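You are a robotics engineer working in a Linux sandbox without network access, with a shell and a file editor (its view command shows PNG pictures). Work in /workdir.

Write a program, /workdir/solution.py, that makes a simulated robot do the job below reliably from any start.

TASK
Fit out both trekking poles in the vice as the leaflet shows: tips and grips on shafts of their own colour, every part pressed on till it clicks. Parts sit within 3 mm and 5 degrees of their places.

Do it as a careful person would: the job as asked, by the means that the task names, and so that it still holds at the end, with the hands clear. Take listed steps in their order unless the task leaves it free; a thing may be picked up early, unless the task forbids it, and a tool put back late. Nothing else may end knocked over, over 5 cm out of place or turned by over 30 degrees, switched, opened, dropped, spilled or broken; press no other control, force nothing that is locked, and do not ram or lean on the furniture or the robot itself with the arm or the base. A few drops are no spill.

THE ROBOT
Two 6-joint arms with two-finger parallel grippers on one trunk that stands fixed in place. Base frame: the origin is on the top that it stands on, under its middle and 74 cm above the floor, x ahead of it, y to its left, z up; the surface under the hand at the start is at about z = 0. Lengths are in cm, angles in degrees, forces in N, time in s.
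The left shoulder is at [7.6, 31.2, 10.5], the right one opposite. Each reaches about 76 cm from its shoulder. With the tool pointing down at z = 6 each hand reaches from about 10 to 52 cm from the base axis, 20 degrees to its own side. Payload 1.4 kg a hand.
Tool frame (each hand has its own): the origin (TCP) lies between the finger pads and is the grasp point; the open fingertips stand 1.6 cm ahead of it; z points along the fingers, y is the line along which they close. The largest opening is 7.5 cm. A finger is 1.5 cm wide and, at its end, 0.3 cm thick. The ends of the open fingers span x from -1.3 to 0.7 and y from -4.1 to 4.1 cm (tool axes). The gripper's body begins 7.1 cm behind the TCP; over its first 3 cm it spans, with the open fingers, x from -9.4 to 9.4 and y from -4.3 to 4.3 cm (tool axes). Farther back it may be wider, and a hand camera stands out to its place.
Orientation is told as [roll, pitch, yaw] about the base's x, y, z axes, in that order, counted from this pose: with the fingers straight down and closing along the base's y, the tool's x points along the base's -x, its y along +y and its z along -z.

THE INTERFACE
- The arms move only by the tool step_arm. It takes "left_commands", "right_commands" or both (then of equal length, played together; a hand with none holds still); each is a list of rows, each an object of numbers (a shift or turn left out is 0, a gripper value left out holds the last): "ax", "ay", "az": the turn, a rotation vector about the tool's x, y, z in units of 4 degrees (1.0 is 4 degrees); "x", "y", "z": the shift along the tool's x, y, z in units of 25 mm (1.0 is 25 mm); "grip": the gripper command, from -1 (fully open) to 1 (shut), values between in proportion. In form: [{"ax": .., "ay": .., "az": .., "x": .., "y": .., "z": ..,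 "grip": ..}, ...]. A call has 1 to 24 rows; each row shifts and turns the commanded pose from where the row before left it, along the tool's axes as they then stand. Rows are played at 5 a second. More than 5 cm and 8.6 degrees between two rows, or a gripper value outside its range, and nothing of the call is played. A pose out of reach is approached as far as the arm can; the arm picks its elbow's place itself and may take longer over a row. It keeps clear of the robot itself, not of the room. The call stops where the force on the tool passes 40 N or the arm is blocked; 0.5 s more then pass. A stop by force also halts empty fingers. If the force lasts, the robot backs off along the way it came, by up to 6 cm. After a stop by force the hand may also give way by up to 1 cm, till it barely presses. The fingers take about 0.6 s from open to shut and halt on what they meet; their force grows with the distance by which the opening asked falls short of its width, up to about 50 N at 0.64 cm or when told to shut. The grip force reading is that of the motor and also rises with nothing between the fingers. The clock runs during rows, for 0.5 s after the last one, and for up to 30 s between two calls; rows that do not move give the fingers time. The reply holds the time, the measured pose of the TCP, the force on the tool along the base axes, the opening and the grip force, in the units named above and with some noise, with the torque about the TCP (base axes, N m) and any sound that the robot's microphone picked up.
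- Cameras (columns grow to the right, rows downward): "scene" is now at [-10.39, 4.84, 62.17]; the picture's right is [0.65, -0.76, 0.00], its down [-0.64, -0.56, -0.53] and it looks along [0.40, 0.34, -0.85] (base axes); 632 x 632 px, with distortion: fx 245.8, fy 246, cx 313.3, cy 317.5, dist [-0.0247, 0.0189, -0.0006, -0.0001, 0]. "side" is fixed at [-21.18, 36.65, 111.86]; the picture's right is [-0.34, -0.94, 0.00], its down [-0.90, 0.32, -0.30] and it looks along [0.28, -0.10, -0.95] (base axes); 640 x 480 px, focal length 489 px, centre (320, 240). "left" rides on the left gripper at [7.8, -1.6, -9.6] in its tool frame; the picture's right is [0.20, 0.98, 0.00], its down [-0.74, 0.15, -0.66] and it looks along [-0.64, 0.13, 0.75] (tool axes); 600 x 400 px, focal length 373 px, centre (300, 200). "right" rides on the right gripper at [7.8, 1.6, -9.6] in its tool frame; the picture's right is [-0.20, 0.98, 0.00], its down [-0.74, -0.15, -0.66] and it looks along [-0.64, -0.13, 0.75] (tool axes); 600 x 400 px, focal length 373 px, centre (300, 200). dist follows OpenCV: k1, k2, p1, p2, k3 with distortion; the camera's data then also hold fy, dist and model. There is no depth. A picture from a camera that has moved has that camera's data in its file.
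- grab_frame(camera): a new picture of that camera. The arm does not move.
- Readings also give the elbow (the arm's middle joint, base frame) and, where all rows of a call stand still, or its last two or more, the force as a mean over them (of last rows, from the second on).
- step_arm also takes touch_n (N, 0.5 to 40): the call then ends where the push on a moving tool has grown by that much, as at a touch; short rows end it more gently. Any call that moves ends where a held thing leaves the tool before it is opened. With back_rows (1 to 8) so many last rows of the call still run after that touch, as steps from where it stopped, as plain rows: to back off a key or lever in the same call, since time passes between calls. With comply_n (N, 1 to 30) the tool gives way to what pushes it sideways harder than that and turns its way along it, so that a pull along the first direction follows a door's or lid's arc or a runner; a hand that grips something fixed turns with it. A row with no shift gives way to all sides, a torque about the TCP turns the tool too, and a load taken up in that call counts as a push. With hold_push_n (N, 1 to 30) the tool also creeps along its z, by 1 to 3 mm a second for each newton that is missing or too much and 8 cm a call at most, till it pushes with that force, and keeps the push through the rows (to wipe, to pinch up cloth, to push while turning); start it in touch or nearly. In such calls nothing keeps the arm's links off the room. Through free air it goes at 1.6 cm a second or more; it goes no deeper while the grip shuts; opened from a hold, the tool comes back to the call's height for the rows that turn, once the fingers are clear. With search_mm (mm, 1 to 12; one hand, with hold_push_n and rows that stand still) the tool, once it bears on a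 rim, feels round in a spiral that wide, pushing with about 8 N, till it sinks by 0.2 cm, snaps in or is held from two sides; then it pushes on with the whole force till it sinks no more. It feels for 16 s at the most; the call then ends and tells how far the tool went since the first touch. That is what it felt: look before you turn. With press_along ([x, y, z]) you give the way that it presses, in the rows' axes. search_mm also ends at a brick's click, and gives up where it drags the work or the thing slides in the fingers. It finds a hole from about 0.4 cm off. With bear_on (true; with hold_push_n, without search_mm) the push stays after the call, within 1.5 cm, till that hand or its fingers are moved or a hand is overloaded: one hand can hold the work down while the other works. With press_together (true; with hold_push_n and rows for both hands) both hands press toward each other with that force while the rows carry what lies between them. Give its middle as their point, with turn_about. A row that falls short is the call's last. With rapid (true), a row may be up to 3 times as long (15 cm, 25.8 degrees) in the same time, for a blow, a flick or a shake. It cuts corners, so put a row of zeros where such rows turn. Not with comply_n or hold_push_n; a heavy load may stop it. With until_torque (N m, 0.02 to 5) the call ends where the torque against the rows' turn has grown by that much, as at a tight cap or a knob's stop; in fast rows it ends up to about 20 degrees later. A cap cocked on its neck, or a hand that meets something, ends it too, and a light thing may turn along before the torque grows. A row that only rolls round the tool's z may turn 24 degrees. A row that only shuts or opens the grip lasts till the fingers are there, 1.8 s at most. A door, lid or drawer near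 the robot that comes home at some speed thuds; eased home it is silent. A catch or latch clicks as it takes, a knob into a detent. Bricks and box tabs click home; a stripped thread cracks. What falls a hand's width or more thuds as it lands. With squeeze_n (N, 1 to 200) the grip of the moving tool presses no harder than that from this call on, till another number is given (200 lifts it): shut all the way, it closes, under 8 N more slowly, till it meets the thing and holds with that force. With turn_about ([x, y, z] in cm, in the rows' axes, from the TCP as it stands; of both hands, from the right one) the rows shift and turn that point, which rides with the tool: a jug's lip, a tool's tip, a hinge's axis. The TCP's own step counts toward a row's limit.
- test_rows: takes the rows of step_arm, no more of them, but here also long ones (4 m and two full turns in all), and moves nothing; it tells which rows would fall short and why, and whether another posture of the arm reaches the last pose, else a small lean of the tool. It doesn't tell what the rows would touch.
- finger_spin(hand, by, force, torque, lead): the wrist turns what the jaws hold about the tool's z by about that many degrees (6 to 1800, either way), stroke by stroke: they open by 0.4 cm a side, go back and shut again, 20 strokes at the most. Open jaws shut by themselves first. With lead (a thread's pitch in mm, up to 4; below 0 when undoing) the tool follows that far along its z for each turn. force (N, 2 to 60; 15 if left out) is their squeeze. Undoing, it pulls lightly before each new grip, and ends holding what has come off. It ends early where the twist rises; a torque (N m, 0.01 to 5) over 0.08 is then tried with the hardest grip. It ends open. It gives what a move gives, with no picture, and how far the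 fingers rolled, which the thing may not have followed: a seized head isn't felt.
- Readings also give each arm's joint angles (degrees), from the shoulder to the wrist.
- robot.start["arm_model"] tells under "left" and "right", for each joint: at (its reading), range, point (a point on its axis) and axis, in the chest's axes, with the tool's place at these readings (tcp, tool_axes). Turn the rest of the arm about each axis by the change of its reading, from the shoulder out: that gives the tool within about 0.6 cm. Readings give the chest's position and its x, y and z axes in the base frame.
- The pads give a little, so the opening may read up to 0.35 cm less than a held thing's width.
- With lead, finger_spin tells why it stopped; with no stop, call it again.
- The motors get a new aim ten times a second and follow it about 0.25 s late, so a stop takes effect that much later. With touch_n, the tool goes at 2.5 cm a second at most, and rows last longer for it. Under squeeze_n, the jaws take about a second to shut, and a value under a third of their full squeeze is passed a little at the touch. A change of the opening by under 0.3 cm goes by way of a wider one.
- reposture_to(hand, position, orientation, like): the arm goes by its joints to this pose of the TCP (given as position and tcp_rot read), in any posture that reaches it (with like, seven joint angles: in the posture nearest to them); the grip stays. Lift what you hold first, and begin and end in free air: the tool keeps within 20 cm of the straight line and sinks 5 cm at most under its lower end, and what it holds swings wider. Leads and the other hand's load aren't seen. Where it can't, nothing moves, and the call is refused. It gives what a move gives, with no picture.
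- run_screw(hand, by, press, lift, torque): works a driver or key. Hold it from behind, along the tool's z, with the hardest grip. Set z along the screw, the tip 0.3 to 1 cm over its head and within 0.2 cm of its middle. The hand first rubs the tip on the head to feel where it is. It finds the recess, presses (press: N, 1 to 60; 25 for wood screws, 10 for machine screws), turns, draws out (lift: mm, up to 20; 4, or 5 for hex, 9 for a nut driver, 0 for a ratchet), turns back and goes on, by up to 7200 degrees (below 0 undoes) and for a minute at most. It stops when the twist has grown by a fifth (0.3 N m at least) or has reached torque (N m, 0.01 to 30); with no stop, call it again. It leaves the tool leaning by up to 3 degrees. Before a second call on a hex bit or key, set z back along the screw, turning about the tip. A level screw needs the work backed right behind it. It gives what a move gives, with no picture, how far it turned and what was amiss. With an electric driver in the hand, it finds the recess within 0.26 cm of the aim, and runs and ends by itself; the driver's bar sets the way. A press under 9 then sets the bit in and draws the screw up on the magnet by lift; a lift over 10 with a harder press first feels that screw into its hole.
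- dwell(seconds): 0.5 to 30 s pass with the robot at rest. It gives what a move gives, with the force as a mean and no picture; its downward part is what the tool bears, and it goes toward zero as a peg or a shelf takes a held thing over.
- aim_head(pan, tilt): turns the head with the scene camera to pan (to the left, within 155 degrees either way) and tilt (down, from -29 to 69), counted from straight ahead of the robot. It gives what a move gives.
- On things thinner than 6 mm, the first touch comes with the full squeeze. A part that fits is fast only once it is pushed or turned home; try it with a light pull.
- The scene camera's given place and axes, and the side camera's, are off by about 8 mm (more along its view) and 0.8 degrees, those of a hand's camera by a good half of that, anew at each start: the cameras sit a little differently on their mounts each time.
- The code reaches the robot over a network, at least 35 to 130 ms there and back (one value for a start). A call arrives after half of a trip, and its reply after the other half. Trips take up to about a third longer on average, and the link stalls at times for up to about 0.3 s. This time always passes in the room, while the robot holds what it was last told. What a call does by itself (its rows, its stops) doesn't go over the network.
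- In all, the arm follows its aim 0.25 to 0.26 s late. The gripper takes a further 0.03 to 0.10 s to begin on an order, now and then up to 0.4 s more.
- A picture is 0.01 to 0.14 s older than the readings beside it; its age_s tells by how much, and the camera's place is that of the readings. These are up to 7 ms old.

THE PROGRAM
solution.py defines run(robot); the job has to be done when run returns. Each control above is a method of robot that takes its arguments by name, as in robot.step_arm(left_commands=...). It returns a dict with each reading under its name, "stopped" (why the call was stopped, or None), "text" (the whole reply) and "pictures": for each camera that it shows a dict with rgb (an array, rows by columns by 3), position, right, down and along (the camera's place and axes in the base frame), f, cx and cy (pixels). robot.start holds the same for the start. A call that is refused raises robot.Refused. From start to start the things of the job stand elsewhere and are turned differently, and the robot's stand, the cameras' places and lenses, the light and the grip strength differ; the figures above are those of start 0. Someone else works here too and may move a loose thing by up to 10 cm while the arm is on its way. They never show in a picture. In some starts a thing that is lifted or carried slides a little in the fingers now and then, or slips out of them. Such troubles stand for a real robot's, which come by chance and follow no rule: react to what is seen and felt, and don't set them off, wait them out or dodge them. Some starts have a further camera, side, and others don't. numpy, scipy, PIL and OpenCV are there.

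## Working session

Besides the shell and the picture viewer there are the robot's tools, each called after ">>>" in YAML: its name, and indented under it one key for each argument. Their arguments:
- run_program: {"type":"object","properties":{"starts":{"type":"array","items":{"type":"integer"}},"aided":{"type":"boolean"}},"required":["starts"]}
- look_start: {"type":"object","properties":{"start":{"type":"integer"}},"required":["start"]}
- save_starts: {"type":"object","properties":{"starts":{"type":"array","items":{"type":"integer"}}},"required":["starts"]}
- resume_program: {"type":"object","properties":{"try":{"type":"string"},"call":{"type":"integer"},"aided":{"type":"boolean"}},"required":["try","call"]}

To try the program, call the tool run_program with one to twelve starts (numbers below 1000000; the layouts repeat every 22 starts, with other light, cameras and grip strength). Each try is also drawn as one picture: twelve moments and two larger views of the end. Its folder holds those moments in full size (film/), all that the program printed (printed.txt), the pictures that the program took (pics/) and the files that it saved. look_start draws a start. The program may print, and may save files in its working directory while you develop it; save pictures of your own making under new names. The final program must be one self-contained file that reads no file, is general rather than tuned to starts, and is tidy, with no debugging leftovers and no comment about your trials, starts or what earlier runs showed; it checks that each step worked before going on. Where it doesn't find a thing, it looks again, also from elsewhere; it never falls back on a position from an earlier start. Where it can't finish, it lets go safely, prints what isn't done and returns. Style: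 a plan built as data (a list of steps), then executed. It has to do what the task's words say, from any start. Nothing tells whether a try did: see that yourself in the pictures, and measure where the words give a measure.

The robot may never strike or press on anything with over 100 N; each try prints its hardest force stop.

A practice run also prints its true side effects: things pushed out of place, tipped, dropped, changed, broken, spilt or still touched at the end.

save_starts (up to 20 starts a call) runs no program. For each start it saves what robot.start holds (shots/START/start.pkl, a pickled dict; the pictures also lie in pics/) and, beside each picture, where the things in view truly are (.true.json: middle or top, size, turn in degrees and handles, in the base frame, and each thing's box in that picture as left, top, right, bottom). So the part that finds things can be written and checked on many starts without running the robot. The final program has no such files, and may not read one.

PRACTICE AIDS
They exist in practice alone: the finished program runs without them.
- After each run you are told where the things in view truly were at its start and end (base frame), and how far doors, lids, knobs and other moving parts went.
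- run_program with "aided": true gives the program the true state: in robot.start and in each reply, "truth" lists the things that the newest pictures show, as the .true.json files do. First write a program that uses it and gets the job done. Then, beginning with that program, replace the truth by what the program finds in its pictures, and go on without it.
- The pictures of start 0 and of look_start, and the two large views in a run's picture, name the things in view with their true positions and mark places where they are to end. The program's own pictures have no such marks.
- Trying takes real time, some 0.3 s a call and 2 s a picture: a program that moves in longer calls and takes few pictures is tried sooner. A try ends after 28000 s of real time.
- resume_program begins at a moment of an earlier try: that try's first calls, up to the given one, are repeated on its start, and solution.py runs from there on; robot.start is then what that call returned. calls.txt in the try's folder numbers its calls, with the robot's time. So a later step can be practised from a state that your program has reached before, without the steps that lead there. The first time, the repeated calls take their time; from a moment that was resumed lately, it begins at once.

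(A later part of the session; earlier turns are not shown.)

```bash
cd /workdir; cat src/p7_job.py
```

```text
# ---------------------------------------------------------------- choosing how to move a part

@dataclass
class Kind:
    """How a kind of part is held and where it goes."""
    stub: str       # the stub whose pile it joins
    entry: float    # the height of what it goes over
    seat: float     # the height of its foot once it is home
    holds: tuple    # how far above its foot the pads take it; the first is the one for pressing it on
    opening: float  # how far the fingers open around it
    above: float    # from how far above the hand comes down on it
    rests: tuple    # the tilts at which it can lie, also propped up
    halfway: float  # the tilt at which it is let go when it cannot be stood up in one move


KINDS = {'tip': Kind('thin', 7.5, 5.8, (2.05, 3.4, 5.2), 3.6, 3.0, (0, 78, 97), 97),
         'basket': Kind('thin', 13.0, 6.95, (1.2,), 6.4, 2.0, (0, 25, 155, 180), 80),
         'foot': Kind('thin', 13.0, 10.55, (2.3, 2.9), 4.3, 2.8, (0, 82, 180), 82),
         'grip': Kind('thick', 7.5, 4.5, (5.8, 3.5, 8), 5.8, 3.0, (0, 78, 91), 91),
         'cap': Kind('thick', 16.4, 15.5, (1.15,), 5.3, 2.4, (0, 90, 150, 180), 90)}
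PARTS = [f'{colour} {kind}' for kind in KINDS for colour in COLOURS]
TWISTS = np.arange(-112, 113, 7)


def holding(hold, lean):
    """The tool's pose in the frame of a part that it holds."""
    return pointing((0, 0, hold), 0, lean) @ shift(0.25, 0, -0.9)


def threading(stub, spec, way, height):
    """The pose of a part at a height over its stub.

    The way is (yaw, swing, slant): well above its seat, a loose ring may be swung and slanted to spare the wrist.
    """
    yaw, swing, slant = way
    share = np.interp(height - spec.seat, (3, 6), (0, 1))
    return standing(*stub[:2], yaw + share * swing) @ shift(z=height + 0.8) @ turn('y', -share * slant) @ shift(z=-0.8)


def peek(options):
    """The cost of the first of some options, and all of them again; None if there are none."""
    first = next(options, None)
    return first and (first[0], itertools.chain([first], options))


class Planner:
    """The ways in which an arm can take a part from where it is now, and put it elsewhere."""

    def __init__(self, arm, part):
        belief, (colour, kind) = arm.belief, part.split()
        self.arm, self.spec, self.shape = arm, KINDS[kind], belief.things[part].shape
        self.source, self.stub = belief.pose(part), belief.pose(f'{colour} {self.spec.stub} stub')[:3, 3]
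        self.tall = [solid for name, solid in belief.solids().items() if name.endswith('grip') and name != part]
        self.cloud, points = arm.obstacles([part]), moved(self.source, self.shape.cloud)
        self.middle, self.floor = points.mean(0), points[:, 2].min()
        beside = lambda point, radius: np.linalg.norm((self.cloud - point)[:, :2], axis=1) < radius
        pile = beside(self.stub, 2.7) & (self.cloud[:, 2] > VICE_TOP + 0.1)
        self.around_stub = self.cloud[~pile]
        self.around_source = self.cloud[~(beside(self.middle, self.shape.bound + 4) & (self.cloud[:, 2] < self.floor + 0.4))]
        spots = moved(belief.pose('vice'), grid(np.arange(-10, 30, 3), np.arange(-57, 58, 3), (0,)))
        spots = spots[np.abs(arm.reach(spots) - 31) < 17]
        low = np.r_[self.cloud[self.cloud[:, 2] < 8], arm.body.own['base']]
        free = cKDTree(low[:, :2]).query(spots[:, :2])[0]
        costs = np.linalg.norm(spots - self.stub, axis=1) / 5 + np.maximum(0, 11 - free)
        self.spots = [(costs[i], spots[i]) for i in np.argsort(costs) if free[i] > 5][:24]

    def grasps(self, holds):
        """Yields (lean on the part, the tool's pose in the part's frame, the yaws at which it can be taken so)."""
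        upright = abs(self.source[2, 2]) > 0.98
        yaws = self.arm.facing(self.middle) + TWISTS if upright else bearing(self.source[:3, 2]) + np.array([0, 180])
        for hold, lean in itertools.product(holds, range(-175, 181, 5)):
            fitting = [yaw for yaw in yaws if -36 < wrapped(lean - tilt_of(self.source, yaw)) < 51]
            if fitting:
                frame = respun(self.source, fitting[0])
                tool = frame @ holding(hold, lean)
                spare = moved(tool, self.arm.body.tips)[:, 2].min() - self.floor - 0.15
                yield lean, inverse(frame) @ shift(z=max(0, -spare)) @ tool, fitting

    def takes(self, hand, yaws):
        """Options to take the part, by yaw. It costs to twist the wrist and to have a grip stand in the view."""
        points, candidates = moved(self.source, self.shape.cloud[::5]), []
        for yaw in yaws:
            tool = respun(self.source, yaw) @ hand
            eye = (tool @ self.arm.mount)[:3, 3]
            hidden = np.mean(cast(self.tall, eye, unit(points - eye))[0] < np.linalg.norm(points - eye, axis=1) - 0.5)
            cost = abs(wrapped(yaw - self.arm.facing(self.middle))) / 30 + 6 * hidden
            candidates.append((cost, [shift(z=self.spec.above) @ tool, tool], yaw))
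        return self.arm.options(candidates, self.around_source, self.spec.opening)

    def mounts(self, hand):
        """Options to press the part on, by way. The hand must lean so that its camera sees the stub from above."""
        lean, spec, candidates = -tilt_of(hand @ DOWN, 0), self.spec, []
        for twist, slant in itertools.product(TWISTS if -14 < lean < 44 else (), (0, 9) if spec.entry > spec.seat + 6 else (0,)):
            way = self.arm.facing(self.stub) + twist, -np.clip(twist, -4 * slant, 4 * slant), slant
            cost = abs(lean) / 3 + abs(twist) / 20 + slant / 2 + (self.arm.reach(self.stub) / 22) ** 2
            candidates.append((cost, [threading(self.stub, spec, way, z) @ hand for z in (spec.entry + 1.5, spec.seat - 0.5)], way))
        return self.arm.options(candidates, self.around_stub, spec.opening)

    def stands(self, hand, tilt):
        """Options to let the part go on a free spot of the table at a tilt, by its pose. It must be easy to take from there."""
        arm, lean, candidates = self.arm, -tilt_of(hand @ DOWN, 0), []
        tilt = math.copysign(tilt, lean)
        tool = self.shape.resting(np.zeros(3), 0, tilt) @ hand
        fall = max(0, 0.7 - moved(tool, arm.body.corners)[:, 2].min(), 0.1 - moved(tool, arm.body.tips)[:, 2].min())
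        if fall > (2.5 if tilt else 0.4):
            return iter(())
        for (cost, spot), twist in itertools.product(self.spots, (0, -30, 30, -60, 60, -90, 90)):
            yaw = arm.facing(spot) + twist
            pose = self.shape.resting(spot + fall * UP, yaw, tilt)
            again = pointing(spot + 2.5 * UP, bearing(-pose[:3, 2]) if tilt % 180 else arm.facing(spot), 42 if tilt else 15)
            candidates.append((cost + abs(twist) / 30 + 8 * fall, [shift(z=2.5) @ pose @ hand, pose @ hand, again], pose))
        return arm.options(candidates, self.cloud, self.spec.opening)

    def puts(self, hand, aim):
        """Options to bring the part onto its stub (aim 0) or, failing that, as near to upright as may be (aims 1 to 3)."""
        return self.stands(hand, (0, self.spec.halfway, 180)[aim - 1]) if aim else self.mounts(hand)

    def moves(self, aim):
        """Yields (cost, the tool's pose in the part's frame, options to take it, options to put it)."""
        for lean, hand, yaws in self.grasps(self.spec.holds if aim else self.spec.holds[:1]):
            if aim or -14 < lean < 44:
                takes = peek(self.takes(hand, yaws))
                puts = takes and peek(self.puts(hand, aim))
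                if puts:
                    yield takes[0] + puts[0], hand, takes[1], puts[1]

    def shoves(self):
        """Options to push the part into the open with shut fingers, by the tool's pose behind it and the stroke."""
        arm, points, others, candidates = self.arm, moved(self.source, self.shape.cloud), cKDTree(self.around_source), []
        for heading in range(0, 360, 20):
            way = turn('z', heading)[:3, 0]
            gaps = [others.query(points + way * distance)[0].min() for distance in (0, 2, 4, 6)]
            if min(gaps) > min(gaps[0] - 0.3, 1):
                behind = np.r_[(self.middle + way * (((points - self.middle) @ way).min() - 1.3))[:2], self.floor + 0.6]
                cost = 3 * max(0, 6 - gaps[-1]) + abs(arm.reach(self.middle + 6 * way) - 28) / 2
                for twist, lean in itertools.product(range(-90, 91, 30), (0, 20, 40)):
                    tool = pointing(behind, arm.facing(behind) + twist, lean) @ shift(z=-1.6)
                    candidates.append((cost + abs(twist) / 60, [shift(z=4) @ tool, tool, shift(*7 * way) @ tool], (tool, 7 * way)))
        return arm.options(candidates, self.around_source, 0.1)


# ---------------------------------------------------------------- the job

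class Fitter:
    def __init__(self, robot):
        self.robot, self.belief = robot, Belief()
        self.arms, self.arm = [Arm(robot, side, self.belief) for side in SIDES], None
        self.last_seen, self.finds, self.troubles, self.attempts, self.patience = {}, [], 0, 0, 0

    # ------------------------------------------------------------ looking

    def survey(self, scene, frames=('vice', 'leaflet', *COLOURS)):
        """Find frames roughly in a picture of the scene camera; returns whether all of them show well."""
        found = []
        for frame in frames:
            y = self.belief.pose('vice')[1, 3]
            area = {'vice': (5, 40, -45, 45), 'leaflet': (28, 56, y - 25, y + 25),
                    'red': (-5, 45, y + 18, y + 55), 'blue': (-5, 45, y - 55, y - 18)}[frame]
            found.append(self.spot(frame, scene, scene.given, area))
        return all(found)

    def spot(self, frame, picture, camera, area):
        """Start a frame afresh where it shows best in an area; returns whether it shows well."""
        kinds = [kind for kind in KINDS if frame in COLOURS and self.belief.things[f'{frame} {kind}'].frame == frame]
        yaws = np.arange(-30, 31, 1.5) if frame == 'vice' else np.arange(-60, 61, 4)
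        *place, score = find(picture, camera, stencil(frame, kinds), area, yaws)
        if score > 0.45 or frame not in self.belief.rests:
            self.belief.attach(frame, 'base', standing(*place), spread(1.5, 1.5, 0, 0, 0, 2 if frame == 'vice' else 5))
        return score > 0.45

    def overview(self):
        """A picture of the scene camera with the arms out of its way."""
        self.park()
        return Picture(self.robot.grab_frame(camera='scene'), 'scene')

    def view(self, target, lowest, aside=False):
        """A picture from where the hand camera sees a point well, if need be from aside, with the fingers well clear."""
        arm, cloud, candidates = self.arm, self.arm.obstacles(), []
        out = (target - arm.linkage.base)[:2]
        screens = cKDTree(cloud[(np.linalg.norm((cloud - target)[:, :2], axis=1) > 3) & (cloud[:, 2] > target[2] + 1.5)])
        for z, lean, back, twist in grid(lowest + np.array([0, 2, 4, 7, 10]), (-35, -20, -8, 0, 10, 20, 30), (0, 3, 6, 9, 13, 18), (-35, 0, 20, 50)):
            spot = np.r_[target[:2] - unit(out) * min(back, np.linalg.norm(out) - 11), z]
            tool = pointing(spot, bearing(out) + twist * arm.linkage.sign, lean)
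            seen = moved(inverse(tool @ arm.mount), target)
            passes = screens.query(np.linspace(target, (tool @ arm.mount)[:3, 3], 12)[2:])[0].min()
            cost = np.linalg.norm(seen) + 40 * np.linalg.norm(seen[:2] / seen[2]) + 6 * max(0, 2.5 - passes)
            candidates.append((cost + max(0, -8 - lean) / 4 + 8 * ((abs(twist) > 30) != aside), [tool], None))
        found = arm.first_allowed(arm.options(candidates, cloud, wanted=4), 20)
        if not found:
            raise Trouble('there is no place to look from')
        arm.travel(found[1][0])
        return arm.photo()

    def lose(self, part):
        self.last_seen[part] = self.belief.pose(part)[:3, 3] * (1, 1, 0)
        self.belief.things[part].frame = 'lost'

    def check(self, picture, frame):
        """Fit a frame and return how well its things show; it is a trouble if a board lacks one of its parts."""
        shares = self.belief.fit(picture, frame)
        if np.median([*shares.values()] or [0]) < 0.45:
            return {}
        for part in PARTS:
            if frame in COLOURS and shares.get(part, 1) < 0.2:
                self.lose(part)
                raise Trouble(f'the {part} has been moved')
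        return shares

    def measure(self, frame, target, lowest):
        """Look at a point of the vice or a board and fit that frame; where it is not as thought, find it again."""
        belief = self.belief
        for attempt in range(3):
            picture = self.view(moved(belief.pose(frame), target), lowest + 4 * attempt)
            if self.check(picture, frame):
                return
            x, y, _ = belief.pose(frame)[:3, 3]
            if self.spot(frame, picture, belief.pose(picture.camera), (x - 13, x + 13, y - 13, y + 13)) and self.check(picture, frame):
                return
            self.survey(self.overview(), [frame])
        raise Trouble(f'the {frame} frame is not to be found')

    def use(self, arm):
        """Make an arm the working one; the first time, tune its joints on the vice and its camera on its fingers."""
        if self.arm not in (None, arm):
            self.arm.rest()
        self.arm = arm
        if arm.tuned:
            return
        target = 0, np.clip(moved(inverse(self.belief.pose('vice')), arm.linkage.base)[1], -13, 13) - 7 * arm.linkage.sign, 4
        for lowest in (20, 13):
            self.measure('vice', target, lowest)
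            for width in (3, 7.5):
                arm.open_to(width)
                arm.tuned |= bool(self.belief.fit(arm.photo(), arm.side))
        if not arm.tuned:
            raise Trouble('the camera does not see the fingers')

    def nearest(self, spot):
        """The arm that looks at a spot most easily."""
        return min(self.arms, key=lambda arm: abs(arm.reach(spot) - 22) + 15 * (arm is not self.arm))

    def confirm(self, part, others=()):
        """Look at a loose part afresh; returns whether it lies as thought, upside down or as other guesses say. If not, it is lost."""
        pose, shape = self.belief.pose(part), self.belief.things[part].shape
        guesses = [('base', T, spread(0.35, 0.35, 0.15, 3, 3, 3)) for T in (pose, pose @ shift(z=shape.top) @ turn('y', 180))]
        self.use(self.nearest(pose[:3, 3]))
        for aside in (True, False):
            picture = self.view(moved(pose, shape.middle), moved(pose, shape.cloud)[:, 2].max() + 5, aside)
            if self.belief.settle(picture, part, [*guesses, *others], 0.7):
                return True
        self.belief.things[part].frame = 'lost'
        return False

    def seek_on_stub(self, part):
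        """See whether a part that was lost near its stub has dropped onto it, or hangs askew from its top."""
        belief, spec, stub = self.belief, KINDS[part.split()[1]], self.stub(part)
< truncated lines 259-264 >
...b(part)
        guesses = [('base', shift(x, y, z), spread(0.15, 0.15, 0.5, 3, 3, 0)) for z in np.arange(spec.seat, spec.entry + 0.5)]
        guesses += [('base', standing(x, y, yaw) @ shift(z=spec.entry - 0.4) @ turn('y', tilt), spread(0.15, 0.15, 0.2, 7, 7, 7))
                    for tilt, yaw in grid((20, 40), range(0, 360, 30))]
        return belief.settle(picture, part, guesses, 0.65) and self.confirm(part, guesses)

    def seek(self, part, views):
        """Search for a lost part in up to so many views, and see how it lies; returns whether it is found.

        A spot at which it has often been found to no avail is passed over.
        """
        belief, shape, tilts = self.belief, self.belief.things[part].shape, KINDS[part.split()[1]].rests
        search = Search(belief, self.last_seen[part])
        for view in range(views):
            with contextlib.suppress(Trouble):
                if view == 4:
                    search.note(Evidence(belief, self.overview(), shape), False)
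                target, hinted = search.next_spot()
                if target is None:
                    break
                self.use(self.nearest(target))
                self.arm.open_to(7.5)
                picture = self.view(target + UP, target[2] + max(shape.top, 4) + 5 if hinted else 17, hinted == 2)
                for frame in ('vice', *COLOURS):
                    belief.fit(picture, frame)
                evidence = Evidence(belief, picture, shape)
                search.note(evidence, True)
                guesses = [('base', pose, spread(0.3, 0.3, 0.2, 5, 5, 5)) for cell, spot in evidence.patches()
                           if np.linalg.norm(spot - target) < 6 and count_near(spot, self.finds) < 3
                           for pose in evidence.poses(cell, spot, tilts)]
                if belief.settle(picture, part, guesses, 0.65) and self.confirm(part):
                    self.finds.append(moved(belief.pose(part), shape.middle))
                    return True
        self.finds = []
        return False

    def locate(self, part):
        """See that a part is where it is thought to be, or else find it; first find what else has been moved."""
        belief, thing = self.belief, self.belief.things[part]
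        for other in [name for name in self.last_seen if name != part and belief.things[name].frame == 'lost']:
            found = self.seek(other, 4)
            belief.things[other].at, belief.things[other].frame = (belief.pose(other), 'base') if found else (shift(), 'missing')
        if thing.frame in COLOURS:
            move = self.choose(part)
            self.use(move[0] if move else self.nearest(belief.pose(part)[:3, 3]))
            return self.measure(thing.frame, thing.at[:3, 3] / 2, 17)
        if thing.frame in ('part', 'base'):
            self.last_seen[part] = belief.pose(part)[:3, 3] * (1, 1, 0)
            if self.confirm(part):
                return
        for colour in COLOURS:
            if np.linalg.norm(belief.pose(colour)[:3, 3] - self.last_seen[part]) < 11:
                self.measure(colour, UP, 17)
        if not (self.seek_on_stub(part) or self.seek(part, 50)):
            self.patience -= 6
            raise Trouble('it is nowhere to be seen')

    def see_held(self, picture, part):
        """Measure how the part sits in the fingers, even if it has slid; returns whether it shows."""
        belief, side = self.belief, self.arm.side
        held = inverse(self.arm.tool()) @ belief.pose(part)
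        guess = lambda doubt, slid=0: (side, held @ shift(z=-slid), spread(0.15 * doubt, 0.05, 0.15 * doubt, 1, 2 * doubt, 0))
        return (belief.settle(picture, part, [guess(1)], 0.72)
                or belief.settle(picture, part, [guess(1), guess(3), guess(8), guess(6, 2.5), guess(6, 5)]))

    # ------------------------------------------------------------ handling

    def choose(self, part):
        """The best move of a part, if any: the arm, the tool's pose in the part's frame and the yaw at which to take it.

        The more troubles there have been with the part, the more the choice varies.
        """
        planners = [Planner(arm, part) for arm in self.arms]
        for aim in range(4):
            moves = [(cost + 4 * (planner.arm is not self.arm) + 2 * self.troubles * self.belief.random.normal(), planner.arm, *rest)
                     for planner in planners for cost, *rest in planner.moves(aim)]
            for _, arm, hand, takes, puts in sorted(moves, key=lambda move: move[0]):
                if arm is not self.arm:
                    self.park()
                take = arm.first_allowed(takes, 5)
                if take and arm.first_allowed(puts, 5):
                    return arm, hand, take[2]
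        return None

    def shove(self, part):
        """Push a loose part out of a tight spot."""
        for arm in sorted(self.arms, key=lambda arm: arm.reach(self.belief.pose(part)[:3, 3])):
            self.use(arm)
            found = arm.first_allowed(Planner(arm, part).shoves())
            if found:
                _, path, (tool, stroke) = found
                arm.open_to(0)
                arm.travel(path[0])
                self.belief.fit(arm.photo(), 'part')
                if not arm.feel(tool, 8):
                    arm.feel(shift(*stroke) @ tool, 10)
                break
        self.lose(part)

    def steer(self, goal, look, within):
        """Go gently to a pose that the pictures keep correcting."""
        for _ in range(4):
            self.arm.slide(goal(), touch_n=15)
            look(self.arm.photo())
            distance, angle = apart(self.arm.tool(), goal())
            if distance < within and angle < 10 * within:
                return

    def take(self, part):
        """Get a part into the fingers and lift it clear."""
        belief, thing, spec = self.belief, self.belief.things[part], KINDS[part.split()[1]]
        self.locate(part)
        move = self.choose(part)
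        if not move:
            if thing.frame == 'part' and not self.on_stub(part):
                self.shove(part)
            raise Trouble('no hand could get at it')
        arm, hand, yaw = move
        self.use(arm)
        arm.open_to(spec.opening)
        carrier = thing.frame
        grasp = lambda up: shift(z=up) @ respun(belief.pose(part), yaw) @ hand
        look = lambda picture: self.check(picture, carrier)
        arm.travel(arm.joints_for(grasp(spec.above)))
        if not look(arm.photo()):
            self.lose(part)
            raise Trouble('it is not where it should be')
        self.steer(lambda: grasp(1), look, 0.2)
        self.steer(lambda: grasp(0), look, 0.15)
        held = inverse(arm.tool()) @ respun(belief.pose(part), yaw)
        arm.open_to(0)
        if not 0.6 < arm.opening < thing.shape.width(hand[2, 3]) + 1:
            arm.open_to(spec.opening)
            self.lose(part)
            raise Trouble('the fingers did not close on it')
        held[1, 3], self.finds, self.attempts = 0, [], 0
        belief.attach('part', arm.side, held, spread(0.15, 0.05, 0.15, 1, 2, 0))
        thing.frame, thing.at, arm.load = 'part', shift(), Block('robot', thing.shape.cloud)
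        if not self.on_stub(part):
            arm.slide(shift(z=3) @ arm.tool(), 0.5)
        picture = arm.photo()
        self.see_held(picture, part)
        if carrier in COLOURS:
            belief.loosen(carrier, spread(0.2, 0.2, 0, 0, 0, 1))
            belief.fit(picture, carrier)

    def stub(self, part):
        colour, kind = part.split()
        return self.belief.pose(f'{colour} {KINDS[kind].stub} stub')[:3, 3]

    def on_stub(self, part):
        """Whether a part is threaded onto its stub, and not just hanging askew from its top."""
        axis, foot = self.belief.pose(part)[:3, 2:].T
        depth = KINDS[part.split()[1]].entry - foot[2]
        return np.linalg.norm((foot - self.stub(part))[:2]) < 0.8 and depth > (-0.2 if axis[2] > 0.975 else 1)

    def hand(self):
        return inverse(self.belief.pose('part')) @ self.arm.tool()

    def put(self, part):
        """Press the held part on or, if that does not work as it is held, let it go on the table for a better hold."""
        if self.on_stub(part):
            return self.press(part, (bearing(self.belief.pose(part)[:3, 0]), 0, 0))
        planner = Planner(self.arm, part)
        for aim in range(1 if self.attempts >= 3 else 0, 4):
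            found = self.arm.first_allowed(planner.puts(self.hand(), aim))
            if found:
                self.troubles += aim > 1
                return self.set_down(part, found[2]) if aim else self.mount(part, found[2])
        raise Trouble('there is nowhere to put it')

    def let_go(self, part):
        """Open the fingers, draw them off a little, and note where the part stays."""
        self.belief.attach('part', 'base', self.belief.pose(part), spread(0.1, 0.1, 0.3, 1, 1, 1))
        self.arm.load = None
        self.arm.open_to(KINDS[part.split()[1]].opening)
        self.arm.slide(shift(z=1.5) @ self.arm.tool())

    def set_down(self, part, pose):
        """Lower the held part onto the table, from higher up if it is not known how it hangs."""
        arm, above = self.arm, lambda height: shift(z=height) @ pose @ self.hand()
        height = 2.5 if self.see_held(arm.photo(), part) else 7
        arm.travel(arm.joints_for(above(height)))
        self.see_held(arm.photo(), part)
        if not arm.feel(above(0.6), 12):
            arm.feel(above(-0.1), 6)
        self.let_go(part)

    def over_stub(self, part, way, height):
        """The pose of the tool that holds the part at a height over its stub."""
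        return threading(self.stub(part), KINDS[part.split()[1]], way, height) @ self.hand()

    def mount(self, part, way):
        """Carry the held part over its stub, line the two up by sight, and press it on."""
        arm, spec = self.arm, KINDS[part.split()[1]]
        look = lambda picture: self.see_held(picture, part) and self.belief.fit(picture, 'vice')
        self.attempts += 1
        arm.travel(arm.joints_for(self.over_stub(part, way, spec.entry + 1.5)))
        if not look(arm.photo()):
            raise Trouble('it does not show over its stub')
        self.steer(lambda: self.over_stub(part, way, spec.entry + 0.4), look, 0.1)
        if spec.entry > spec.seat + 4:
            self.steer(lambda: self.over_stub(part, way, spec.seat + 3), look, 0.1)
        self.press(part, way)

    def press(self, part, way):
        """Push the held part down its stub till it clicks, then let go and see that it sits."""
        arm, belief, (colour, kind) = self.arm, self.belief, part.split()
        spec, push = KINDS[kind], 0.2
        for _ in range(20):
            height, force = belief.pose(part)[2, 3], arm.read('force')[2]
            if belief.clicked or force > 26 or push > 2:
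                break
            if height > spec.seat + 0.7 and force < 6:
                arm.feel(self.over_stub(part, way, spec.seat + 0.3), 12)
            elif arm.play(arm.rows(arm.line(shift(z=-push) @ arm.tool(), 0.1))):
                break
            elif belief.pose(part)[2, 3] > height - 0.05:
                push *= 1.5
        if not (belief.clicked or self.holds_fast(part, way)):
            raise Trouble('it did not click')
        self.let_go(part)
        belief.things[part].frame, belief.things[part].at = 'vice', shift(0, STUBS[colour, spec.stub], spec.seat)
        belief.fit(arm.photo(), 'vice')

    def holds_fast(self, part, way):
        """Draw the held part off its stub; returns whether it resists that, down on its seat."""
        spec = KINDS[part.split()[1]]
        self.arm.slide(shift(z=0.3) @ self.arm.tool(), 0.2)
        for _ in range(2):
            if not self.arm.feel(self.over_stub(part, way, spec.entry + 1), 18):
                return False
        return self.belief.pose(part)[2, 3] < spec.seat + 0.5

    def recover(self, part):
        """After a trouble, get the hand clear, and trust what is known a little less."""
        arm = self.arm
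        if arm is None:
            return
        if self.belief.things[part].frame == 'part' and self.belief.rests['part'][0] in SIDES and not arm.load:
            self.lose(part)
        for frame in ('vice', *COLOURS):
            self.belief.loosen(frame, spread(0.3, 0.3, 0, 0, 0, 0.7))
        if not (arm.load and self.on_stub(part)):
            arm.glide(arm.raised(arm.q, arm.tool()[2, 3] + 3), 0.6)

    # ------------------------------------------------------------ the steps of the plan

    def begin(self):
        sure = self.survey(Picture(self.robot.start, 'scene'))
        for arm in self.arms:
            arm.glide(arm.raised(arm.q, 18))
            arm.glide(arm.raised(arm.q, 22, (19, 19)))
        self.park()
        if not sure:
            self.survey(self.overview())

    def fit_out(self, part):
        """Get a part home, going on from wherever it is after each trouble."""
        self.troubles, self.patience, self.belief.clicked, trouble = 0, 20, False, None
        while self.patience > 0:
            self.patience -= 1
            try:
                if trouble:
                    trouble = None
                    self.recover(part)
                if not (self.arm and self.arm.load):
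                    self.take(part)
                self.put(part)
            except (Trouble, self.robot.Refused) as error:
                self.troubles, trouble = self.troubles + 1, error
                print(f'{part}: {error}')
            if self.belief.things[part].frame == 'vice':
                return
        raise Trouble(trouble or 'it cannot be brought onto its stub')

    def park(self):
        for arm in sorted(self.arms, key=lambda arm: arm is not self.arm):
            arm.rest()

    def give_up(self):
        """Lay down what is held and take the hands clear, as far as that can be done."""
        self.attempts = 3
        held = [part for part in PARTS if self.belief.things[part].frame == 'part' and self.arm.load]
        steps = [functools.partial(step, part) for part in held for step in ([self.let_go] if self.on_stub(part) else [self.recover, self.put])]
        for step in [*steps, self.park]:
            try:
                step()
            except (Trouble, self.robot.Refused) as error:
                print(f'While giving up: {error}')


PLAN = ([('survey the bench', Fitter.begin)]
        + [(f'fit the {part}', Fitter.fit_out, part) for part in PARTS]
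        + [('take the hands clear', Fitter.park)])


def run(robot):
    fitter = Fitter(robot)
    for index, (name, step, *arguments) in enumerate(PLAN):
        try:
            step(fitter, *arguments)
        except (Trouble, robot.Refused) as error:
            print(f'Could not {name}: {error}.')
            fitter.give_up()
            print('Not done:', ', '.join(left[0] for left in PLAN[index:]))
            return
    print('Both poles are fitted out.')
```

```bash
cd /workdir; cat src/p6_arm.py; sed -n 255,268p src/p7_job.py
```

```text
# ---------------------------------------------------------------- moving the arm

class Arm:
    """One arm, steered in true poses."""

    def __init__(self, robot, side, belief):
        self.robot, self.side, self.belief, self.reply = robot, side, belief, robot.start
        self.linkage = Linkage(side)
        self.body = Body(self.linkage.sign)
        self.q, self.opening = self.linkage.joints(self.reading()), self.read('gripper_width')
        self.mount = inverse(self.reading()) @ Picture(robot.start, side).given
        self.resting, self.load, self.tuned = self.q, None, False
        belief.add_arm(self)

    def read(self, name):
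        return self.reply[f'{self.side}_{name}']

    def reading(self):
        roll, pitch, yaw = self.read('tcp_rot')
        return shift(*self.read('position')) @ turn('z', yaw) @ turn('y', pitch) @ turn('x', roll) @ DOWN

    def tool(self):
        return self.belief.pose(self.side)

    def joints_for(self, tool):
        return self.belief.joints_for(self.side, tool)

    def solids(self, q):
        return self.body.solids(self.belief.links(self.side, q), self.opening)

    def facing(self, point):
        return bearing(point - self.linkage.base)

    def reach(self, point):
        return np.linalg.norm((point - self.linkage.base)[..., :2], axis=-1)

    def note(self, reply, reading):
        q = self.linkage.joints(reading)
        self.belief.forget_stray(self.side, np.abs(q - self.q).max())
        self.q, self.opening = q, self.read('gripper_width')
        heard = str(reply.get('heard'))
        self.belief.clicked = 'snap' in heard or self.belief.clicked and 'pop' not in heard

    def photo(self):
        reply = self.robot.grab_frame(camera=self.side)
        picture = Picture(reply, self.side)
        self.note(reply, picture.given @ inverse(self.mount))
        return picture

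    def play(self, rows, **options):
        self.reply = self.robot.step_arm(**{self.side + '_commands': rows}, **options)
        self.note(self.reply, self.reading())
        if self.load and (self.opening < 0.3 or 'left the tool' in str(self.reply['stopped'])):
            self.load = None
            raise Trouble('it has slipped out of the fingers')
        return self.reply['stopped']

    def rows(self, path):
        """The rows that lead through a list of joint angles."""
        poses = [self.linkage.links(q)[-1] for q in path]
        steps = [between(shift(), inverse(a) @ b) / spread(2.5, 2.5, 2.5, 4, 4, 4) for a, b in zip(poses, poses[1:])]
        return [dict(zip(('x', 'y', 'z', 'ax', 'ay', 'az'), map(float, step))) for step in steps]

    def sweep(self, q0, q1, pace):
        """Joint angles evenly from q0 to q1, at most pace cm or twice as many degrees apart."""
        poses = [self.linkage.links(q)[-1] for q in np.linspace(q0, q1, 7)]
        distance, angle = np.max([apart(a, b) for a, b in zip(poses, poses[1:])], 0) * 6
        return np.linspace(q0, q1, math.ceil(max(distance, angle / 2, 1e-3) / pace) + 1)

    def glide(self, goal, pace=2.4, **options):
        """Move the joints to the goal, starting and ending gently."""
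        start = self.q
        count = len(self.sweep(start, goal, pace))
        stops = np.linspace(start, goal, math.ceil(count / 23) + 1)
        for a, b in zip(stops, stops[1:]):
            shares = (1 - np.cos(np.linspace(0, math.pi, math.ceil(count / (len(stops) - 1)) + 2))) / 2
            stopped = self.play(self.rows([a + (b - a) * s for s in shares]), **options)
            if stopped:
                raise Trouble(f'the arm was stopped: {stopped}')

    def line(self, tool, pace):
        """Joint angles along a straight line to a true pose."""
        start = self.tool()
        distance, angle = apart(start, tool)
        shares = np.linspace(0, 1, min(24, math.ceil(max(distance, angle / 2, 1e-3) / pace)) + 1)
        path = [self.joints_for(nudge(start, between(start, tool) * s)) for s in shares[1:]]
        if any(q is None for q in path):
            raise Trouble('a pose is out of reach')
        return [self.q] + path

    def slide(self, tool, pace=0.8, **options):
        stopped = self.play(self.rows(self.line(tool, pace)), **options)
        if stopped:
            raise Trouble(f'the arm was stopped: {stopped}')

    def feel(self, tool, force):
        """Go straight to a true pose unless the hand meets that force; returns whether it did."""
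        return bool(self.play(self.rows(self.line(tool, 0.2)), touch_n=force))

    def open_to(self, width):
        self.play([{'grip': float(np.clip(1 - width / 3.75, -1, 1))}])

    def obstacles(self, but=()):
        """Points on everything that the arm must keep off. While it works, the other arm rests."""
        belief, other = self.belief, self.belief.arms[SIDES[self.side == 'left']]
        solids = [solid for name, solid in belief.solids().items()
                  if name not in but and not (self.load and belief.things[name].frame == 'part')]
        solids += other.solids(other.resting)
        pegs = [moved(belief.pose(colour) @ peg_place(colour, kind), [(0, 0, 1.6)])
                for colour in COLOURS for kind in ('tip', 'grip', 'cap')]
        points = np.concatenate([moved(T, shape.cloud) for shape, T in solids] + pegs + [moved(belief.pose('vice'), WALLS)])
        return points[self.reach(points) < 75]

    def room(self, q, cloud, opening=None):
        """The least gaps from the hand with its load to the table or a cloud of points, from the hand to its
        own arm, and from the arm to the cloud."""
        body, links = self.body, self.belief.links(self.side, q)
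        hand = body.finger_solids(shift(), opening or self.opening) + [(block, shift()) for block in body.hand]
        hand += [(self.load, self.belief.rests['part'][1])] if self.load else []
        gaps = []
        for points in (cloud, np.concatenate([moved(links[name], own) for name, own in body.own.items()])):
            near = moved(inverse(links['tool']), points)
            near = near[(np.abs(near + (0, 0, 4)) < (16, 10, 20)).all(1)]
            gaps.append(min(block.gap(moved(inverse(T), near)).min(initial=5) for block, T in hand))
        gaps[0] = min(gaps[0], moved(links['tool'], body.corners)[:, 2].min(), moved(links['tool'], body.tips)[:, 2].min() + 2)
        return np.array(gaps + [min(block.gap(moved(inverse(links[name]), cloud)).min() for name, block in body.links.items())])

    def options(self, candidates, cloud, opening=None, wanted=2.0):
        """Of candidates (cost, true tool poses, choice), those that the arm can follow: (cost, joint angles, choice).

        They come cheapest first; it adds to the cost to be near a joint's end or nearer than wanted to anything.
        """
        queue = [(cost, n, False, poses, choice) for n, (cost, poses, choice) in enumerate(candidates)]
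        heapq.heapify(queue)
        while queue:
            cost, n, checked, path, choice = heapq.heappop(queue)
            if checked:
                yield cost, path, choice
                continue
            path = [self.joints_for(T) for T in path]
            leeway = min(map(self.linkage.leeway, path))
            if leeway > 2:
                shares = np.min([self.room(q, cloud, opening) for q in path], 0) / (wanted, 2.2, 2.2)
                cost += np.maximum(0, 1 - shares) ** 2 @ (40, 15, 30)
                cost += max(0, 6 - leeway) + max(0, 35 - min(q[2] for q in path)) / 4
                if shares.min() > 0.12:
                    heapq.heappush(queue, (cost, n, True, path, choice))

    def first_allowed(self, options, tries=8):
        """The first of the options that the robot itself does not refuse and to which there is a way, or None."""
        for option in itertools.islice(options, tries):
            if self.allowed(*option[1][:2]) and self.route(self.q, option[1][0]):
                return option
        return None

    def raised(self, q, height, reach=(0, 99)):
        """Joint angles with the tool at least so high and drawn within reach, leaning no more than it must."""
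        tool = self.linkage.links(q)[-1]
        out = tool[:2, 3] - self.linkage.base[:2]
        spot = np.r_[self.linkage.base[:2] + unit(out) * np.clip(np.linalg.norm(out), *reach), max(height, tool[2, 3])]
        if np.linalg.norm(spot - tool[:3, 3]) < 0.5:
            return q
        yaw, tilt = bearing(tool[:3, 1]) - 90, math.degrees(math.atan2(-tool[2, 0], -tool[2, 2]))
        for share, lean in itertools.product((1, 0.5, 0), (0, 3, 6, 10, -5, 15, 20, -10, 25, 30, -20, 40, 50, -30, 60, -45, 75, 90)):
            lifted = self.linkage.joints(pointing(spot, bearing(out) + share * wrapped(yaw - bearing(out)), tilt + lean))
            if self.linkage.leeway(lifted) > 3:
                return lifted
        return q

    def route(self, start, goal):
        """The stops of a way from start to goal that keeps off everything, as low as that allows; None if there is none."""
        cloud, tools = self.obstacles(), [self.linkage.links(q)[-1] for q in (start, goal)]
        rooms = [np.maximum(self.room(q, cloud) - 0.2, 0.1) for q in (start, goal)]
        room_at = functools.cache(lambda *q: self.room(np.array(q), cloud))

        def roomy(q, widening, share):
            """Whether there is a share of the room wanted; near its ends the way may be as tight as these are."""
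            tool = self.linkage.links(q)[-1]
            wanted = [(2.5, 2.0, 1.2)] + [room + widening * apart(end, tool)[0] for end, room in zip(tools, rooms)]
            return (room_at(*q) >= share * np.min(wanted, 0)).all()

        def clear(stops, demands):
            return all(roomy(q, *demands) for a, b in zip(stops, stops[1:]) for q in self.sweep(a, b, 1.5)[1:-1])

        ways = [[start, goal]]
        for height, reach in itertools.product(range(10, 32, 3), ((13, 99), (15, 18))):
            ups = [[q, self.raised(q, min(height, tool[2, 3] + 7)), self.raised(q, height, reach)] for q, tool in zip((start, goal), tools)]
            ways.append(ups[0] + ups[1][::-1])
        for demands, stops in itertools.product(((0.3, 1), (0.15, 1), (0.08, 1), (0.08, 0.8), (0.08, 0.6), (0.08, 0.4)), ways):
            if clear(stops, demands):
                for i in range(len(stops) - 2, 0, -1):
                    if clear([stops[i - 1], stops[i + 1]], demands):
                        del stops[i]
                return stops
        return None

    def travel(self, goal):
        stops = goal is not None and self.route(self.q, goal)
        if not stops:
            raise Trouble('there is no clear way')
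        for stop in stops[1:]:
            self.glide(stop)

    def rest(self):
        """Take the hand high up, and as far off to its own side as there is room."""
        cloud = self.obstacles()
        poses = [standing(*self.linkage.base[:2], yaw * self.linkage.sign) @ pointing((19, 0, 22), 0, 15) for yaw in (55, 40, 25, 10, 0)]
        self.resting = max(map(self.linkage.joints, poses), key=lambda q: min(4, *self.room(q, cloud)[::2]))
        if np.abs(self.q - self.resting).max() > 3:
            self.travel(self.resting)

    def allowed(self, *path):
        """Whether the robot would follow these joint angles, coming from high above, with a little to spare."""
        last = self.linkage.links(path[-1])[-1]
        nearer = self.linkage.joints(shift(*unit((self.linkage.base - last[:3, 3]) * (1, 1, 0)) * 0.5) @ last)
        stops = [self.q, self.raised(self.q, 22, (15, 99)), self.raised(path[0], 22, (15, 99)), path[0]]
        way = [q for a, b, n in zip(stops, stops[1:], (4, 9, 4)) for q in np.linspace(a, b, n, endpoint=False)]
        reply = self.robot.test_rows(**{self.side + '_commands': self.rows([*way, *path, nearer])})
        return 'short' not in reply['text']

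    def seek_on_stub(self, part):
        """See whether a part that was lost near its stub has dropped onto it, or hangs askew from its top."""
        belief, spec, stub = self.belief, KINDS[part.split()[1]], self.stub(part)
        if np.linalg.norm((stub - self.last_seen[part])[:2]) > 3:
            return False
        self.use(self.nearest(stub))
        picture = self.view(np.r_[stub[:2], spec.seat + 2], spec.entry + belief.things[part].shape.top + 2)
        belief.fit(picture, 'vice')
        x, y, _ = self.stub(part)
        guesses = [('base', shift(x, y, z), spread(0.15, 0.15, 0.5, 3, 3, 0)) for z in np.arange(spec.seat, spec.entry + 0.5)]
        guesses += [('base', standing(x, y, yaw) @ shift(z=spec.entry - 0.4) @ turn('y', tilt), spread(0.15, 0.15, 0.2, 7, 7, 7))
                    for tilt, yaw in grid((20, 40), range(0, 360, 30))]
        return belief.settle(picture, part, guesses, 0.65) and self.confirm(part, guesses)
```

```bash
cd /workdir; cat src/p3_bench.py src/p5_belief.py
```

```text
# ---------------------------------------------------------------- what stands on the bench

@dataclass
class Thing:
    shape: object
    frame: str
    at: np.ndarray


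COLOURS = ('red', 'blue')
VICE_TOP, BOARD_TOP = 3.2, 1.0
# In the frame of the vice: the table (x0, x1, y0, y1), and points on the walls behind it and at its left end.
TABLE = (-25, 44, -69, 69)
WALLS = np.r_[grid((43,), np.arange(-69, 70, 4), np.arange(4, 42, 4)), grid(np.arange(-30, 43, 4), (68,), np.arange(4, 54, 4))]
STUBS = {('red', 'thin'): 13.5, ('red', 'thick'): 4.5, ('blue', 'thin'): -4.5, ('blue', 'thick'): -13.5}
PEGS = {'tip': (-1, -3), 'basket': (4.5, 3), 'foot': (-2, 3), 'grip': (5.5, -3), 'cap': (-6.8, -0.5)}


def part_shapes(colour):
    return {
        'tip': Turned(colour, (0, 0), (1.13, 0), (1.13, 1.11), (0.8, 1.11), (0.8, 2.74), (0.52, 4.67),
                      (0.49, 6.59), (0.22, 6.59, 'black'), (0.22, 7.16, 'black'), (0, 7.16)),
        'basket': Turned('black', (0.82, 0), (1.25, 0), (1.25, 0.2), (2.51, 0.84), (2.52, 1.22), (1.25, 0.7), (1.25, 1.6),
                         (0.82, 1.6), (0.82, 0)),
        'foot': Turned('grey', (0, 2, 'hollow'), (0.55, 2, 'hollow'), (0.55, 0), (0.92, 0), (1.11, 2.19), (1.27, 2.39),
                       (1.27, 3.32), (1.09, 3.61), (0, 3.61)),
        'grip': Turned(colour, (0, 0), (1.7, 0), (1.83, 0.22), (1.8, 0.66), (1.46, 1.8), (1.5, 3.41), (1.59, 5.93),
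                       (1.54, 7.49), (1.4, 9.44), (1.65, 10.99), (0.79, 10.99), (0.79, 11.78), (0.65, 11.9), (0, 11.9)),
        'cap': Turned('black', (0, 1.1, 'hollow'), (0.85, 1.1, 'hollow'), (0.85, 0), (1.65, 0), (1.77, 0.24), (1.78, 1.18),
                      (1.56, 1.6), (1.02, 1.86), (0, 2.01))}


def stub_shape(colour, r):
    return Turned(colour, (0, 0), (r + 0.4, 0), (r + 0.4, 0.2), (r, 0.2), (r, 2.57, 'steel'), (r, 4.16, 'steel'),
                  (r - 0.13, 4.31, 'steel'), (0, 4.31))


def peg_place(colour, kind):
    x, y = PEGS[kind]
    return shift(x, y if colour == 'red' else -y, BOARD_TOP)


def bench():
    """All things by name, each in the frame that carries it."""
    leaflet = Block('paper', [(x, y, z) for x, z in ((-9.65, 0), (5, 26.5), (9.65, 0)) for y in (-21, 21)])
    # The leaflet is only placed from afar, so the arms give it a wider berth.
    leaflet.cloud = leaflet.cloud * (1, 1.11, 1.05) - (1.2, 0, 0)
    things = {'vice bar': Thing(box('vice', (-2.37, 2.37), (-17.95, 17.95), (0, VICE_TOP)), 'vice', shift()),
              'leaflet stand': Thing(leaflet, 'leaflet', shift()),
              'neck': Thing(Turned('robot', (0, 0), (4.8, 0), (4.8, 5), (3, 7.5), (3, 10.6), (0, 10.6)), 'base', shift()),
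              'mast': Thing(Turned('robot', (0, 0), (2.2, 0), (2.2, 40), (0, 40)), 'base', shift(z=10) @ turn('y', -14))}
    for end in (1, -1):
        things[f'vice tab {end}'] = Thing(box('vice', (-1.18, 1.18), (17.95 * end, 20.15 * end), (0, 0.45)), 'vice', shift())
    for (colour, size), y in STUBS.items():
        things[f'{colour} {size} stub'] = Thing(stub_shape(colour, 0.59 if size == 'thin' else 0.89), 'vice', shift(0, y, VICE_TOP))
    for colour in COLOURS:
        things[f'{colour} board'] = Thing(box('board', (-9.44, 9.44), (-6.42, 6.42), (0, BOARD_TOP)), colour, shift())
        for kind, shape in part_shapes(colour).items():
            things[f'{colour} {kind}'] = Thing(shape, colour, peg_place(colour, kind))
    return things


class Body:
    """The solids of one arm."""

    # sections of a finger: z, front x, back x, inner y, outer y
    FINGER = [(1.58, 0.69, -0.53, 0, 0.28), (-1.03, 0.67, -2.76, 0.065, 0.755), (-4.35, 0.7, -5.84, 0.305, 2.11),
              (-6.2, 0.9, -8.7, 0.4, 2.3)]

    def __init__(self, sign):
        self.fingers = []
        for way in (1, -1):
            rings = [[(x, way * y, s[0]) for x in s[1:3] for y in s[3:]] for s in self.FINGER]
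            self.fingers += [(Block('robot', a + b), way) for a, b in zip(rings, rings[1:])]
        self.rail = box('robot', (-9.4, 0.95), (-4.3, 4.3), (-10, -6.2))
        stalk = np.r_[grid((-1.5,), (-0.5, 0.5), (-14, -13)), grid((8,), (-0.5, 0.5), (-11, -10)) - (0, 1.7 * sign, 0)]
        self.hand = [self.rail, box('robot', (-7.4, -1.4), (-3, 3), (-20, -10)), Block('robot', stalk),
                     box('robot', (6.9, 10.1), (-1.4 - 1.75 * sign, 1.4 - 1.75 * sign), (-12.1, -8.9))]
        self.column = Turned('robot', (0, 0), (4.1, 0), (4.1, 14), (0, 14))
        self.links = {'upper': Block('robot', np.r_[grid((-1.2, 1.2), (-3.4, 3.4), (-3, 29.4)), grid((-3, 3), (-3.4, 3.4), (-1.2, 27.6))]),
                      'fore': box('robot', (-3.3, 27.5), (-4, 4), (1.5, 9))}
        self.plate = box('robot', (2.5, 9.5), np.add((-9.8, 9.8), 30 * sign), (0, 0.6))
        self.socket = box('robot', (3, 9), np.add((-6.7, 6.7), 30 * sign), (0, 6))
        # points on what the hand may meet of its own arm, by link
        self.own = {'base': np.r_[self.socket.cloud, self.plate.cloud], 'column': self.column.cloud,
                    'upper': grid((0.5,), np.linspace(-4, 4, 5), np.arange(0, 25, 1.5))}
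        self.corners = np.concatenate([block.corners for block in self.hand])
        self.tips = grid(self.FINGER[0][1:3], (0,), self.FINGER[0][:1])

    def finger_solids(self, tool, opening):
        return [(block, tool @ shift(y=way * opening / 2)) for block, way in self.fingers]

    def solids(self, links, opening):
        """All of the arm, fingers first, as (shape, pose)."""
        parts = {'base': [self.plate, self.socket], 'column': [self.column], 'tool': self.hand,
                 **{name: [block] for name, block in self.links.items()}}
        return self.finger_solids(links['tool'], opening) + [(shape, links[name]) for name in parts for shape in parts[name]]


# ---------------------------------------------------------------- what is known, and how well

SIDES = ('left', 'right')


class Belief:
    """A Kalman filter over the errors of both arms and the poses of the frames that carry things.

    The frames 'left' and 'right' are the tools; 'part' carries the part in work.
    """

    SLOTS = {name: slice(6 * i, 6 * i + 6)
             for i, name in enumerate((*SIDES, 'left camera', 'right camera', 'vice', *COLOURS, 'leaflet', 'part'))}
    ERRORS = {'left': slice(54, 68), 'right': slice(68, 82)}
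    # A tool strays this much from its arm's model, and strays anew as the joints travel.
    STRAY = spread(0.06, 0.06, 0.06, 0.2, 0.2, 0.2)

    def __init__(self):
        self.things, self.random, self.clicked = bench(), np.random.default_rng(0), False
        self.x, self.P, self.rests, self.arms = np.zeros(82), np.zeros((82, 82)), {}, {}

    def add_arm(self, arm):
        self.arms[arm.side], slot = arm, self.ERRORS[arm.side]
        mean = np.array([0, 0.4, 0, 2, 0, 0, 0.05, 0.05, 0.7, 0, -1, 0, 0, 0])
        deviations = np.array([0.4, 0.6, 0.6, 2.3, 1.4, 2.8, 0.1, 0.1, 0.6, 0.5, 0.6, 0.7, 0.7, 0.5])
        # The readings are trimmed to be about right at the arm's home, which ties the shift to the other errors.
        home = lambda errors: arm.linkage.bent(Linkage.HOME, errors)[-1][:3, 3]
        tie = np.eye(14)
        tie[11:, :11] = np.transpose([home(np.zeros(14)) - home(step) for step in np.eye(14)[:11]])
        self.x[slot], self.P[slot, slot] = tie @ mean, tie @ np.diag(deviations ** 2) @ tie.T
        self.loosen(arm.side, self.STRAY)
        self.attach(f'{arm.side} camera', arm.side, arm.mount, spread(0.45, 0.35, 0.5, 0.4, 0.4, 0.4))

    def loosen(self, frame, deviations):
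        slot = self.SLOTS[frame]
        self.P[slot, slot] += np.diag(np.square(deviations))

    def attach(self, frame, parent, rest, deviations):
        """Start a frame afresh, at a pose in its parent."""
        slot = self.SLOTS[frame]
        self.rests[frame] = parent, rest
        self.x[slot] = self.P[slot] = self.P[:, slot] = 0
        self.loosen(frame, deviations)

    def forget_stray(self, side, travel):
        """Allow for the joints of an arm having travelled so many degrees."""
        slot, kept = self.SLOTS[side], 0.95 * math.exp(-travel / 25)
        self.x[slot] *= kept
        self.P[slot] *= kept
        self.P[:, slot] *= kept
        self.loosen(side, self.STRAY * math.sqrt(1 - kept ** 2))

    def links(self, side, q, x=None):
        """The true poses of an arm's links when its joints read q."""
        x = self.x if x is None else x
        links = self.arms[side].linkage.bent(q, x[self.ERRORS[side]])
        return dict(zip(('column', 'upper', 'fore'), links), tool=nudge(links[-1], x[self.SLOTS[side]]), base=shift())

    def pose(self, name, x=None):
        """The true pose of a thing or a frame."""
        x = self.x if x is None else x
        if name in self.things:
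            return self.pose(self.things[name].frame, x) @ self.things[name].at
        if name in self.rests:
            parent, rest = self.rests[name]
            return self.pose(parent, x) @ nudge(rest, x[self.SLOTS[name]])
        return self.links(name, self.arms[name].q, x)['tool'] if name in SIDES else shift()

    def joints_for(self, side, tool):
        """What the joints read when the tool is truly there; None if it cannot get there."""
        linkage, errors = self.arms[side].linkage, self.x[self.ERRORS[side]]
        true = linkage.joints(inverse(linkage.stand(errors)) @ nudge(tool, -self.x[self.SLOTS[side]]))
        if true is None:
            return None
        q = true - linkage.play(true - linkage.play(true, errors), errors)
        return q if linkage.leeway(q) > 0.5 else None

    def solids(self):
        """All things whose place is known, by name, as (shape, pose)."""
        frames = {name: self.pose(name) for name in ('base', *self.rests)}
        return {name: (thing.shape, frames[thing.frame] @ thing.at) for name, thing in self.things.items() if thing.frame in frames}

    def scenery(self):
        """The things and the arms, by name."""
        return self.solids() | {f'{side} {i}': solid for side, arm in self.arms.items() for i, solid in enumerate(arm.solids(arm.q))}

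    def edges(self, picture, frame):
        """The edges that a frame should show, and how their pixels move with it. A tool shows those of its fingers."""
        solids, camera = self.scenery(), self.pose(picture.camera)
        names = [name for name, thing in self.things.items() if thing.frame == frame]
        names += [f'{frame} {i}' for i in (0, 1, 3, 4) if frame in SIDES]
        e = picture.outline(camera, list(solids.values()), [list(solids).index(name) for name in names])
        e['name'] = np.array(list(solids))[e['who']]
        e['flow'] = picture.flow(camera, e['point'])
        return e

    def sway(self, picture, frame):
        """How a frame shifts and turns about the camera with each number of the state."""
        seen = lambda x: inverse(self.pose(picture.camera, x)) @ self.pose(frame, x)
        camera, back = self.pose(picture.camera), inverse(seen(self.x))
        steps = [camera @ seen(self.x + 1e-4 * step) @ back for step in np.eye(len(self.x))]
        return np.transpose([between(camera, step) for step in steps]) / 1e-4

    def search(self, picture, e, sway, trust):
        """Move the state to where the edges fit best, by sampling what is uncertain about them."""
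        values, vectors = np.linalg.eigh(self.P)
        root = vectors * np.sqrt(np.maximum(values, 0)) * trust
        e = keep(e, self.random.permutation(len(e['uv']))[:200])
        _, sizes, ways = np.linalg.svd(e['flow'].reshape(-1, 6) @ sway @ root, full_matrices=False)
        sizes = sizes[:6] / math.sqrt(len(e['uv']))
        if sizes[0] < 2.5:
            return
        root = root @ ways[:6].T
        pixels = e['flow'].reshape(-1, 6) @ sway @ root
        mean, cov, count = np.zeros(6), np.eye(6), int(np.clip(np.prod(1 + sizes / 4) * 12, 500, 20000))
        for blur in (5, 4, 3, 2.5, 1.5):
            tries = self.random.multivariate_normal(mean, cov, count)
            score = picture.agreement(e, e['uv'] + (tries @ pixels.T).reshape(count, -1, 2), blur)
            best = tries[np.argsort(0.004 * (tries ** 2).sum(1) - score)[:30]]
            mean, cov, count = best.mean(0), np.cov(best.T) * 1.6, max(500, count // 4)
        self.x = self.x + root @ best[:10].mean(0)

    def fit(self, picture, frame, least=0.55):
        """Learn from the edges of a frame. Returns the share that matches, for each thing in plain view; nothing if they do not fit."""
        before, sway = self.x, self.sway(picture, frame)
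        for stage, reach in enumerate((None, None, 6, 4, 3, 2)):
            e = self.edges(picture, frame)
            if len(e['uv']) < 25:
                break
            if reach is None:
                self.search(picture, e, sway, 0.3 ** stage)
                continue
            offset, match = picture.locate(e, reach)
            J = np.einsum('ni,nij->nj', e['normal'], e['flow']) @ sway
            weight = match / (1 + (2 * offset / reach) ** 2) ** 2 / 4
            told = J.T @ (J * weight[:, None])
            P = self.P @ np.linalg.inv(np.eye(len(told)) + told @ self.P)
            self.x = before + P @ (J.T @ (weight * offset) + told @ (self.x - before))
        else:
            good = (match > 0.3) & (np.abs(offset) < 1.8)
            if good.mean() >= least:
                self.P = (P + P.T) / 2
                return {name: good[e['name'] == name].mean() for name in set(e['name']) if (e['name'] == name).sum() >= 20}
        self.x = before
        return {}

    def settle(self, picture, part, guesses, least=0.55):
        """Put a part at the best fit from guesses (parent, pose, deviations), the likeliest first. Returns whether one fits."""
        thing = self.things[part]
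        states = [(-9, self.x, self.P, self.rests, thing.frame, thing.at)]
        for rank, guess in enumerate(guesses):
            self.x, self.P, self.rests = (item.copy() for item in states[0][1:4])
            self.attach('part', *guess)
            thing.frame, thing.at = 'part', shift()
            share, solids = self.fit(picture, 'part', least).get(part), self.scenery()
            if share:
                shading = picture.shading(self.pose(picture.camera), list(solids.values()), list(solids).index(part))
                states.append((share + 0.6 * shading - 0.03 * min(rank, 4), self.x, self.P, self.rests, thing.frame, thing.at))
        _, self.x, self.P, self.rests, thing.frame, thing.at = max(states, key=lambda state: state[0])
        return len(states) > 1
```

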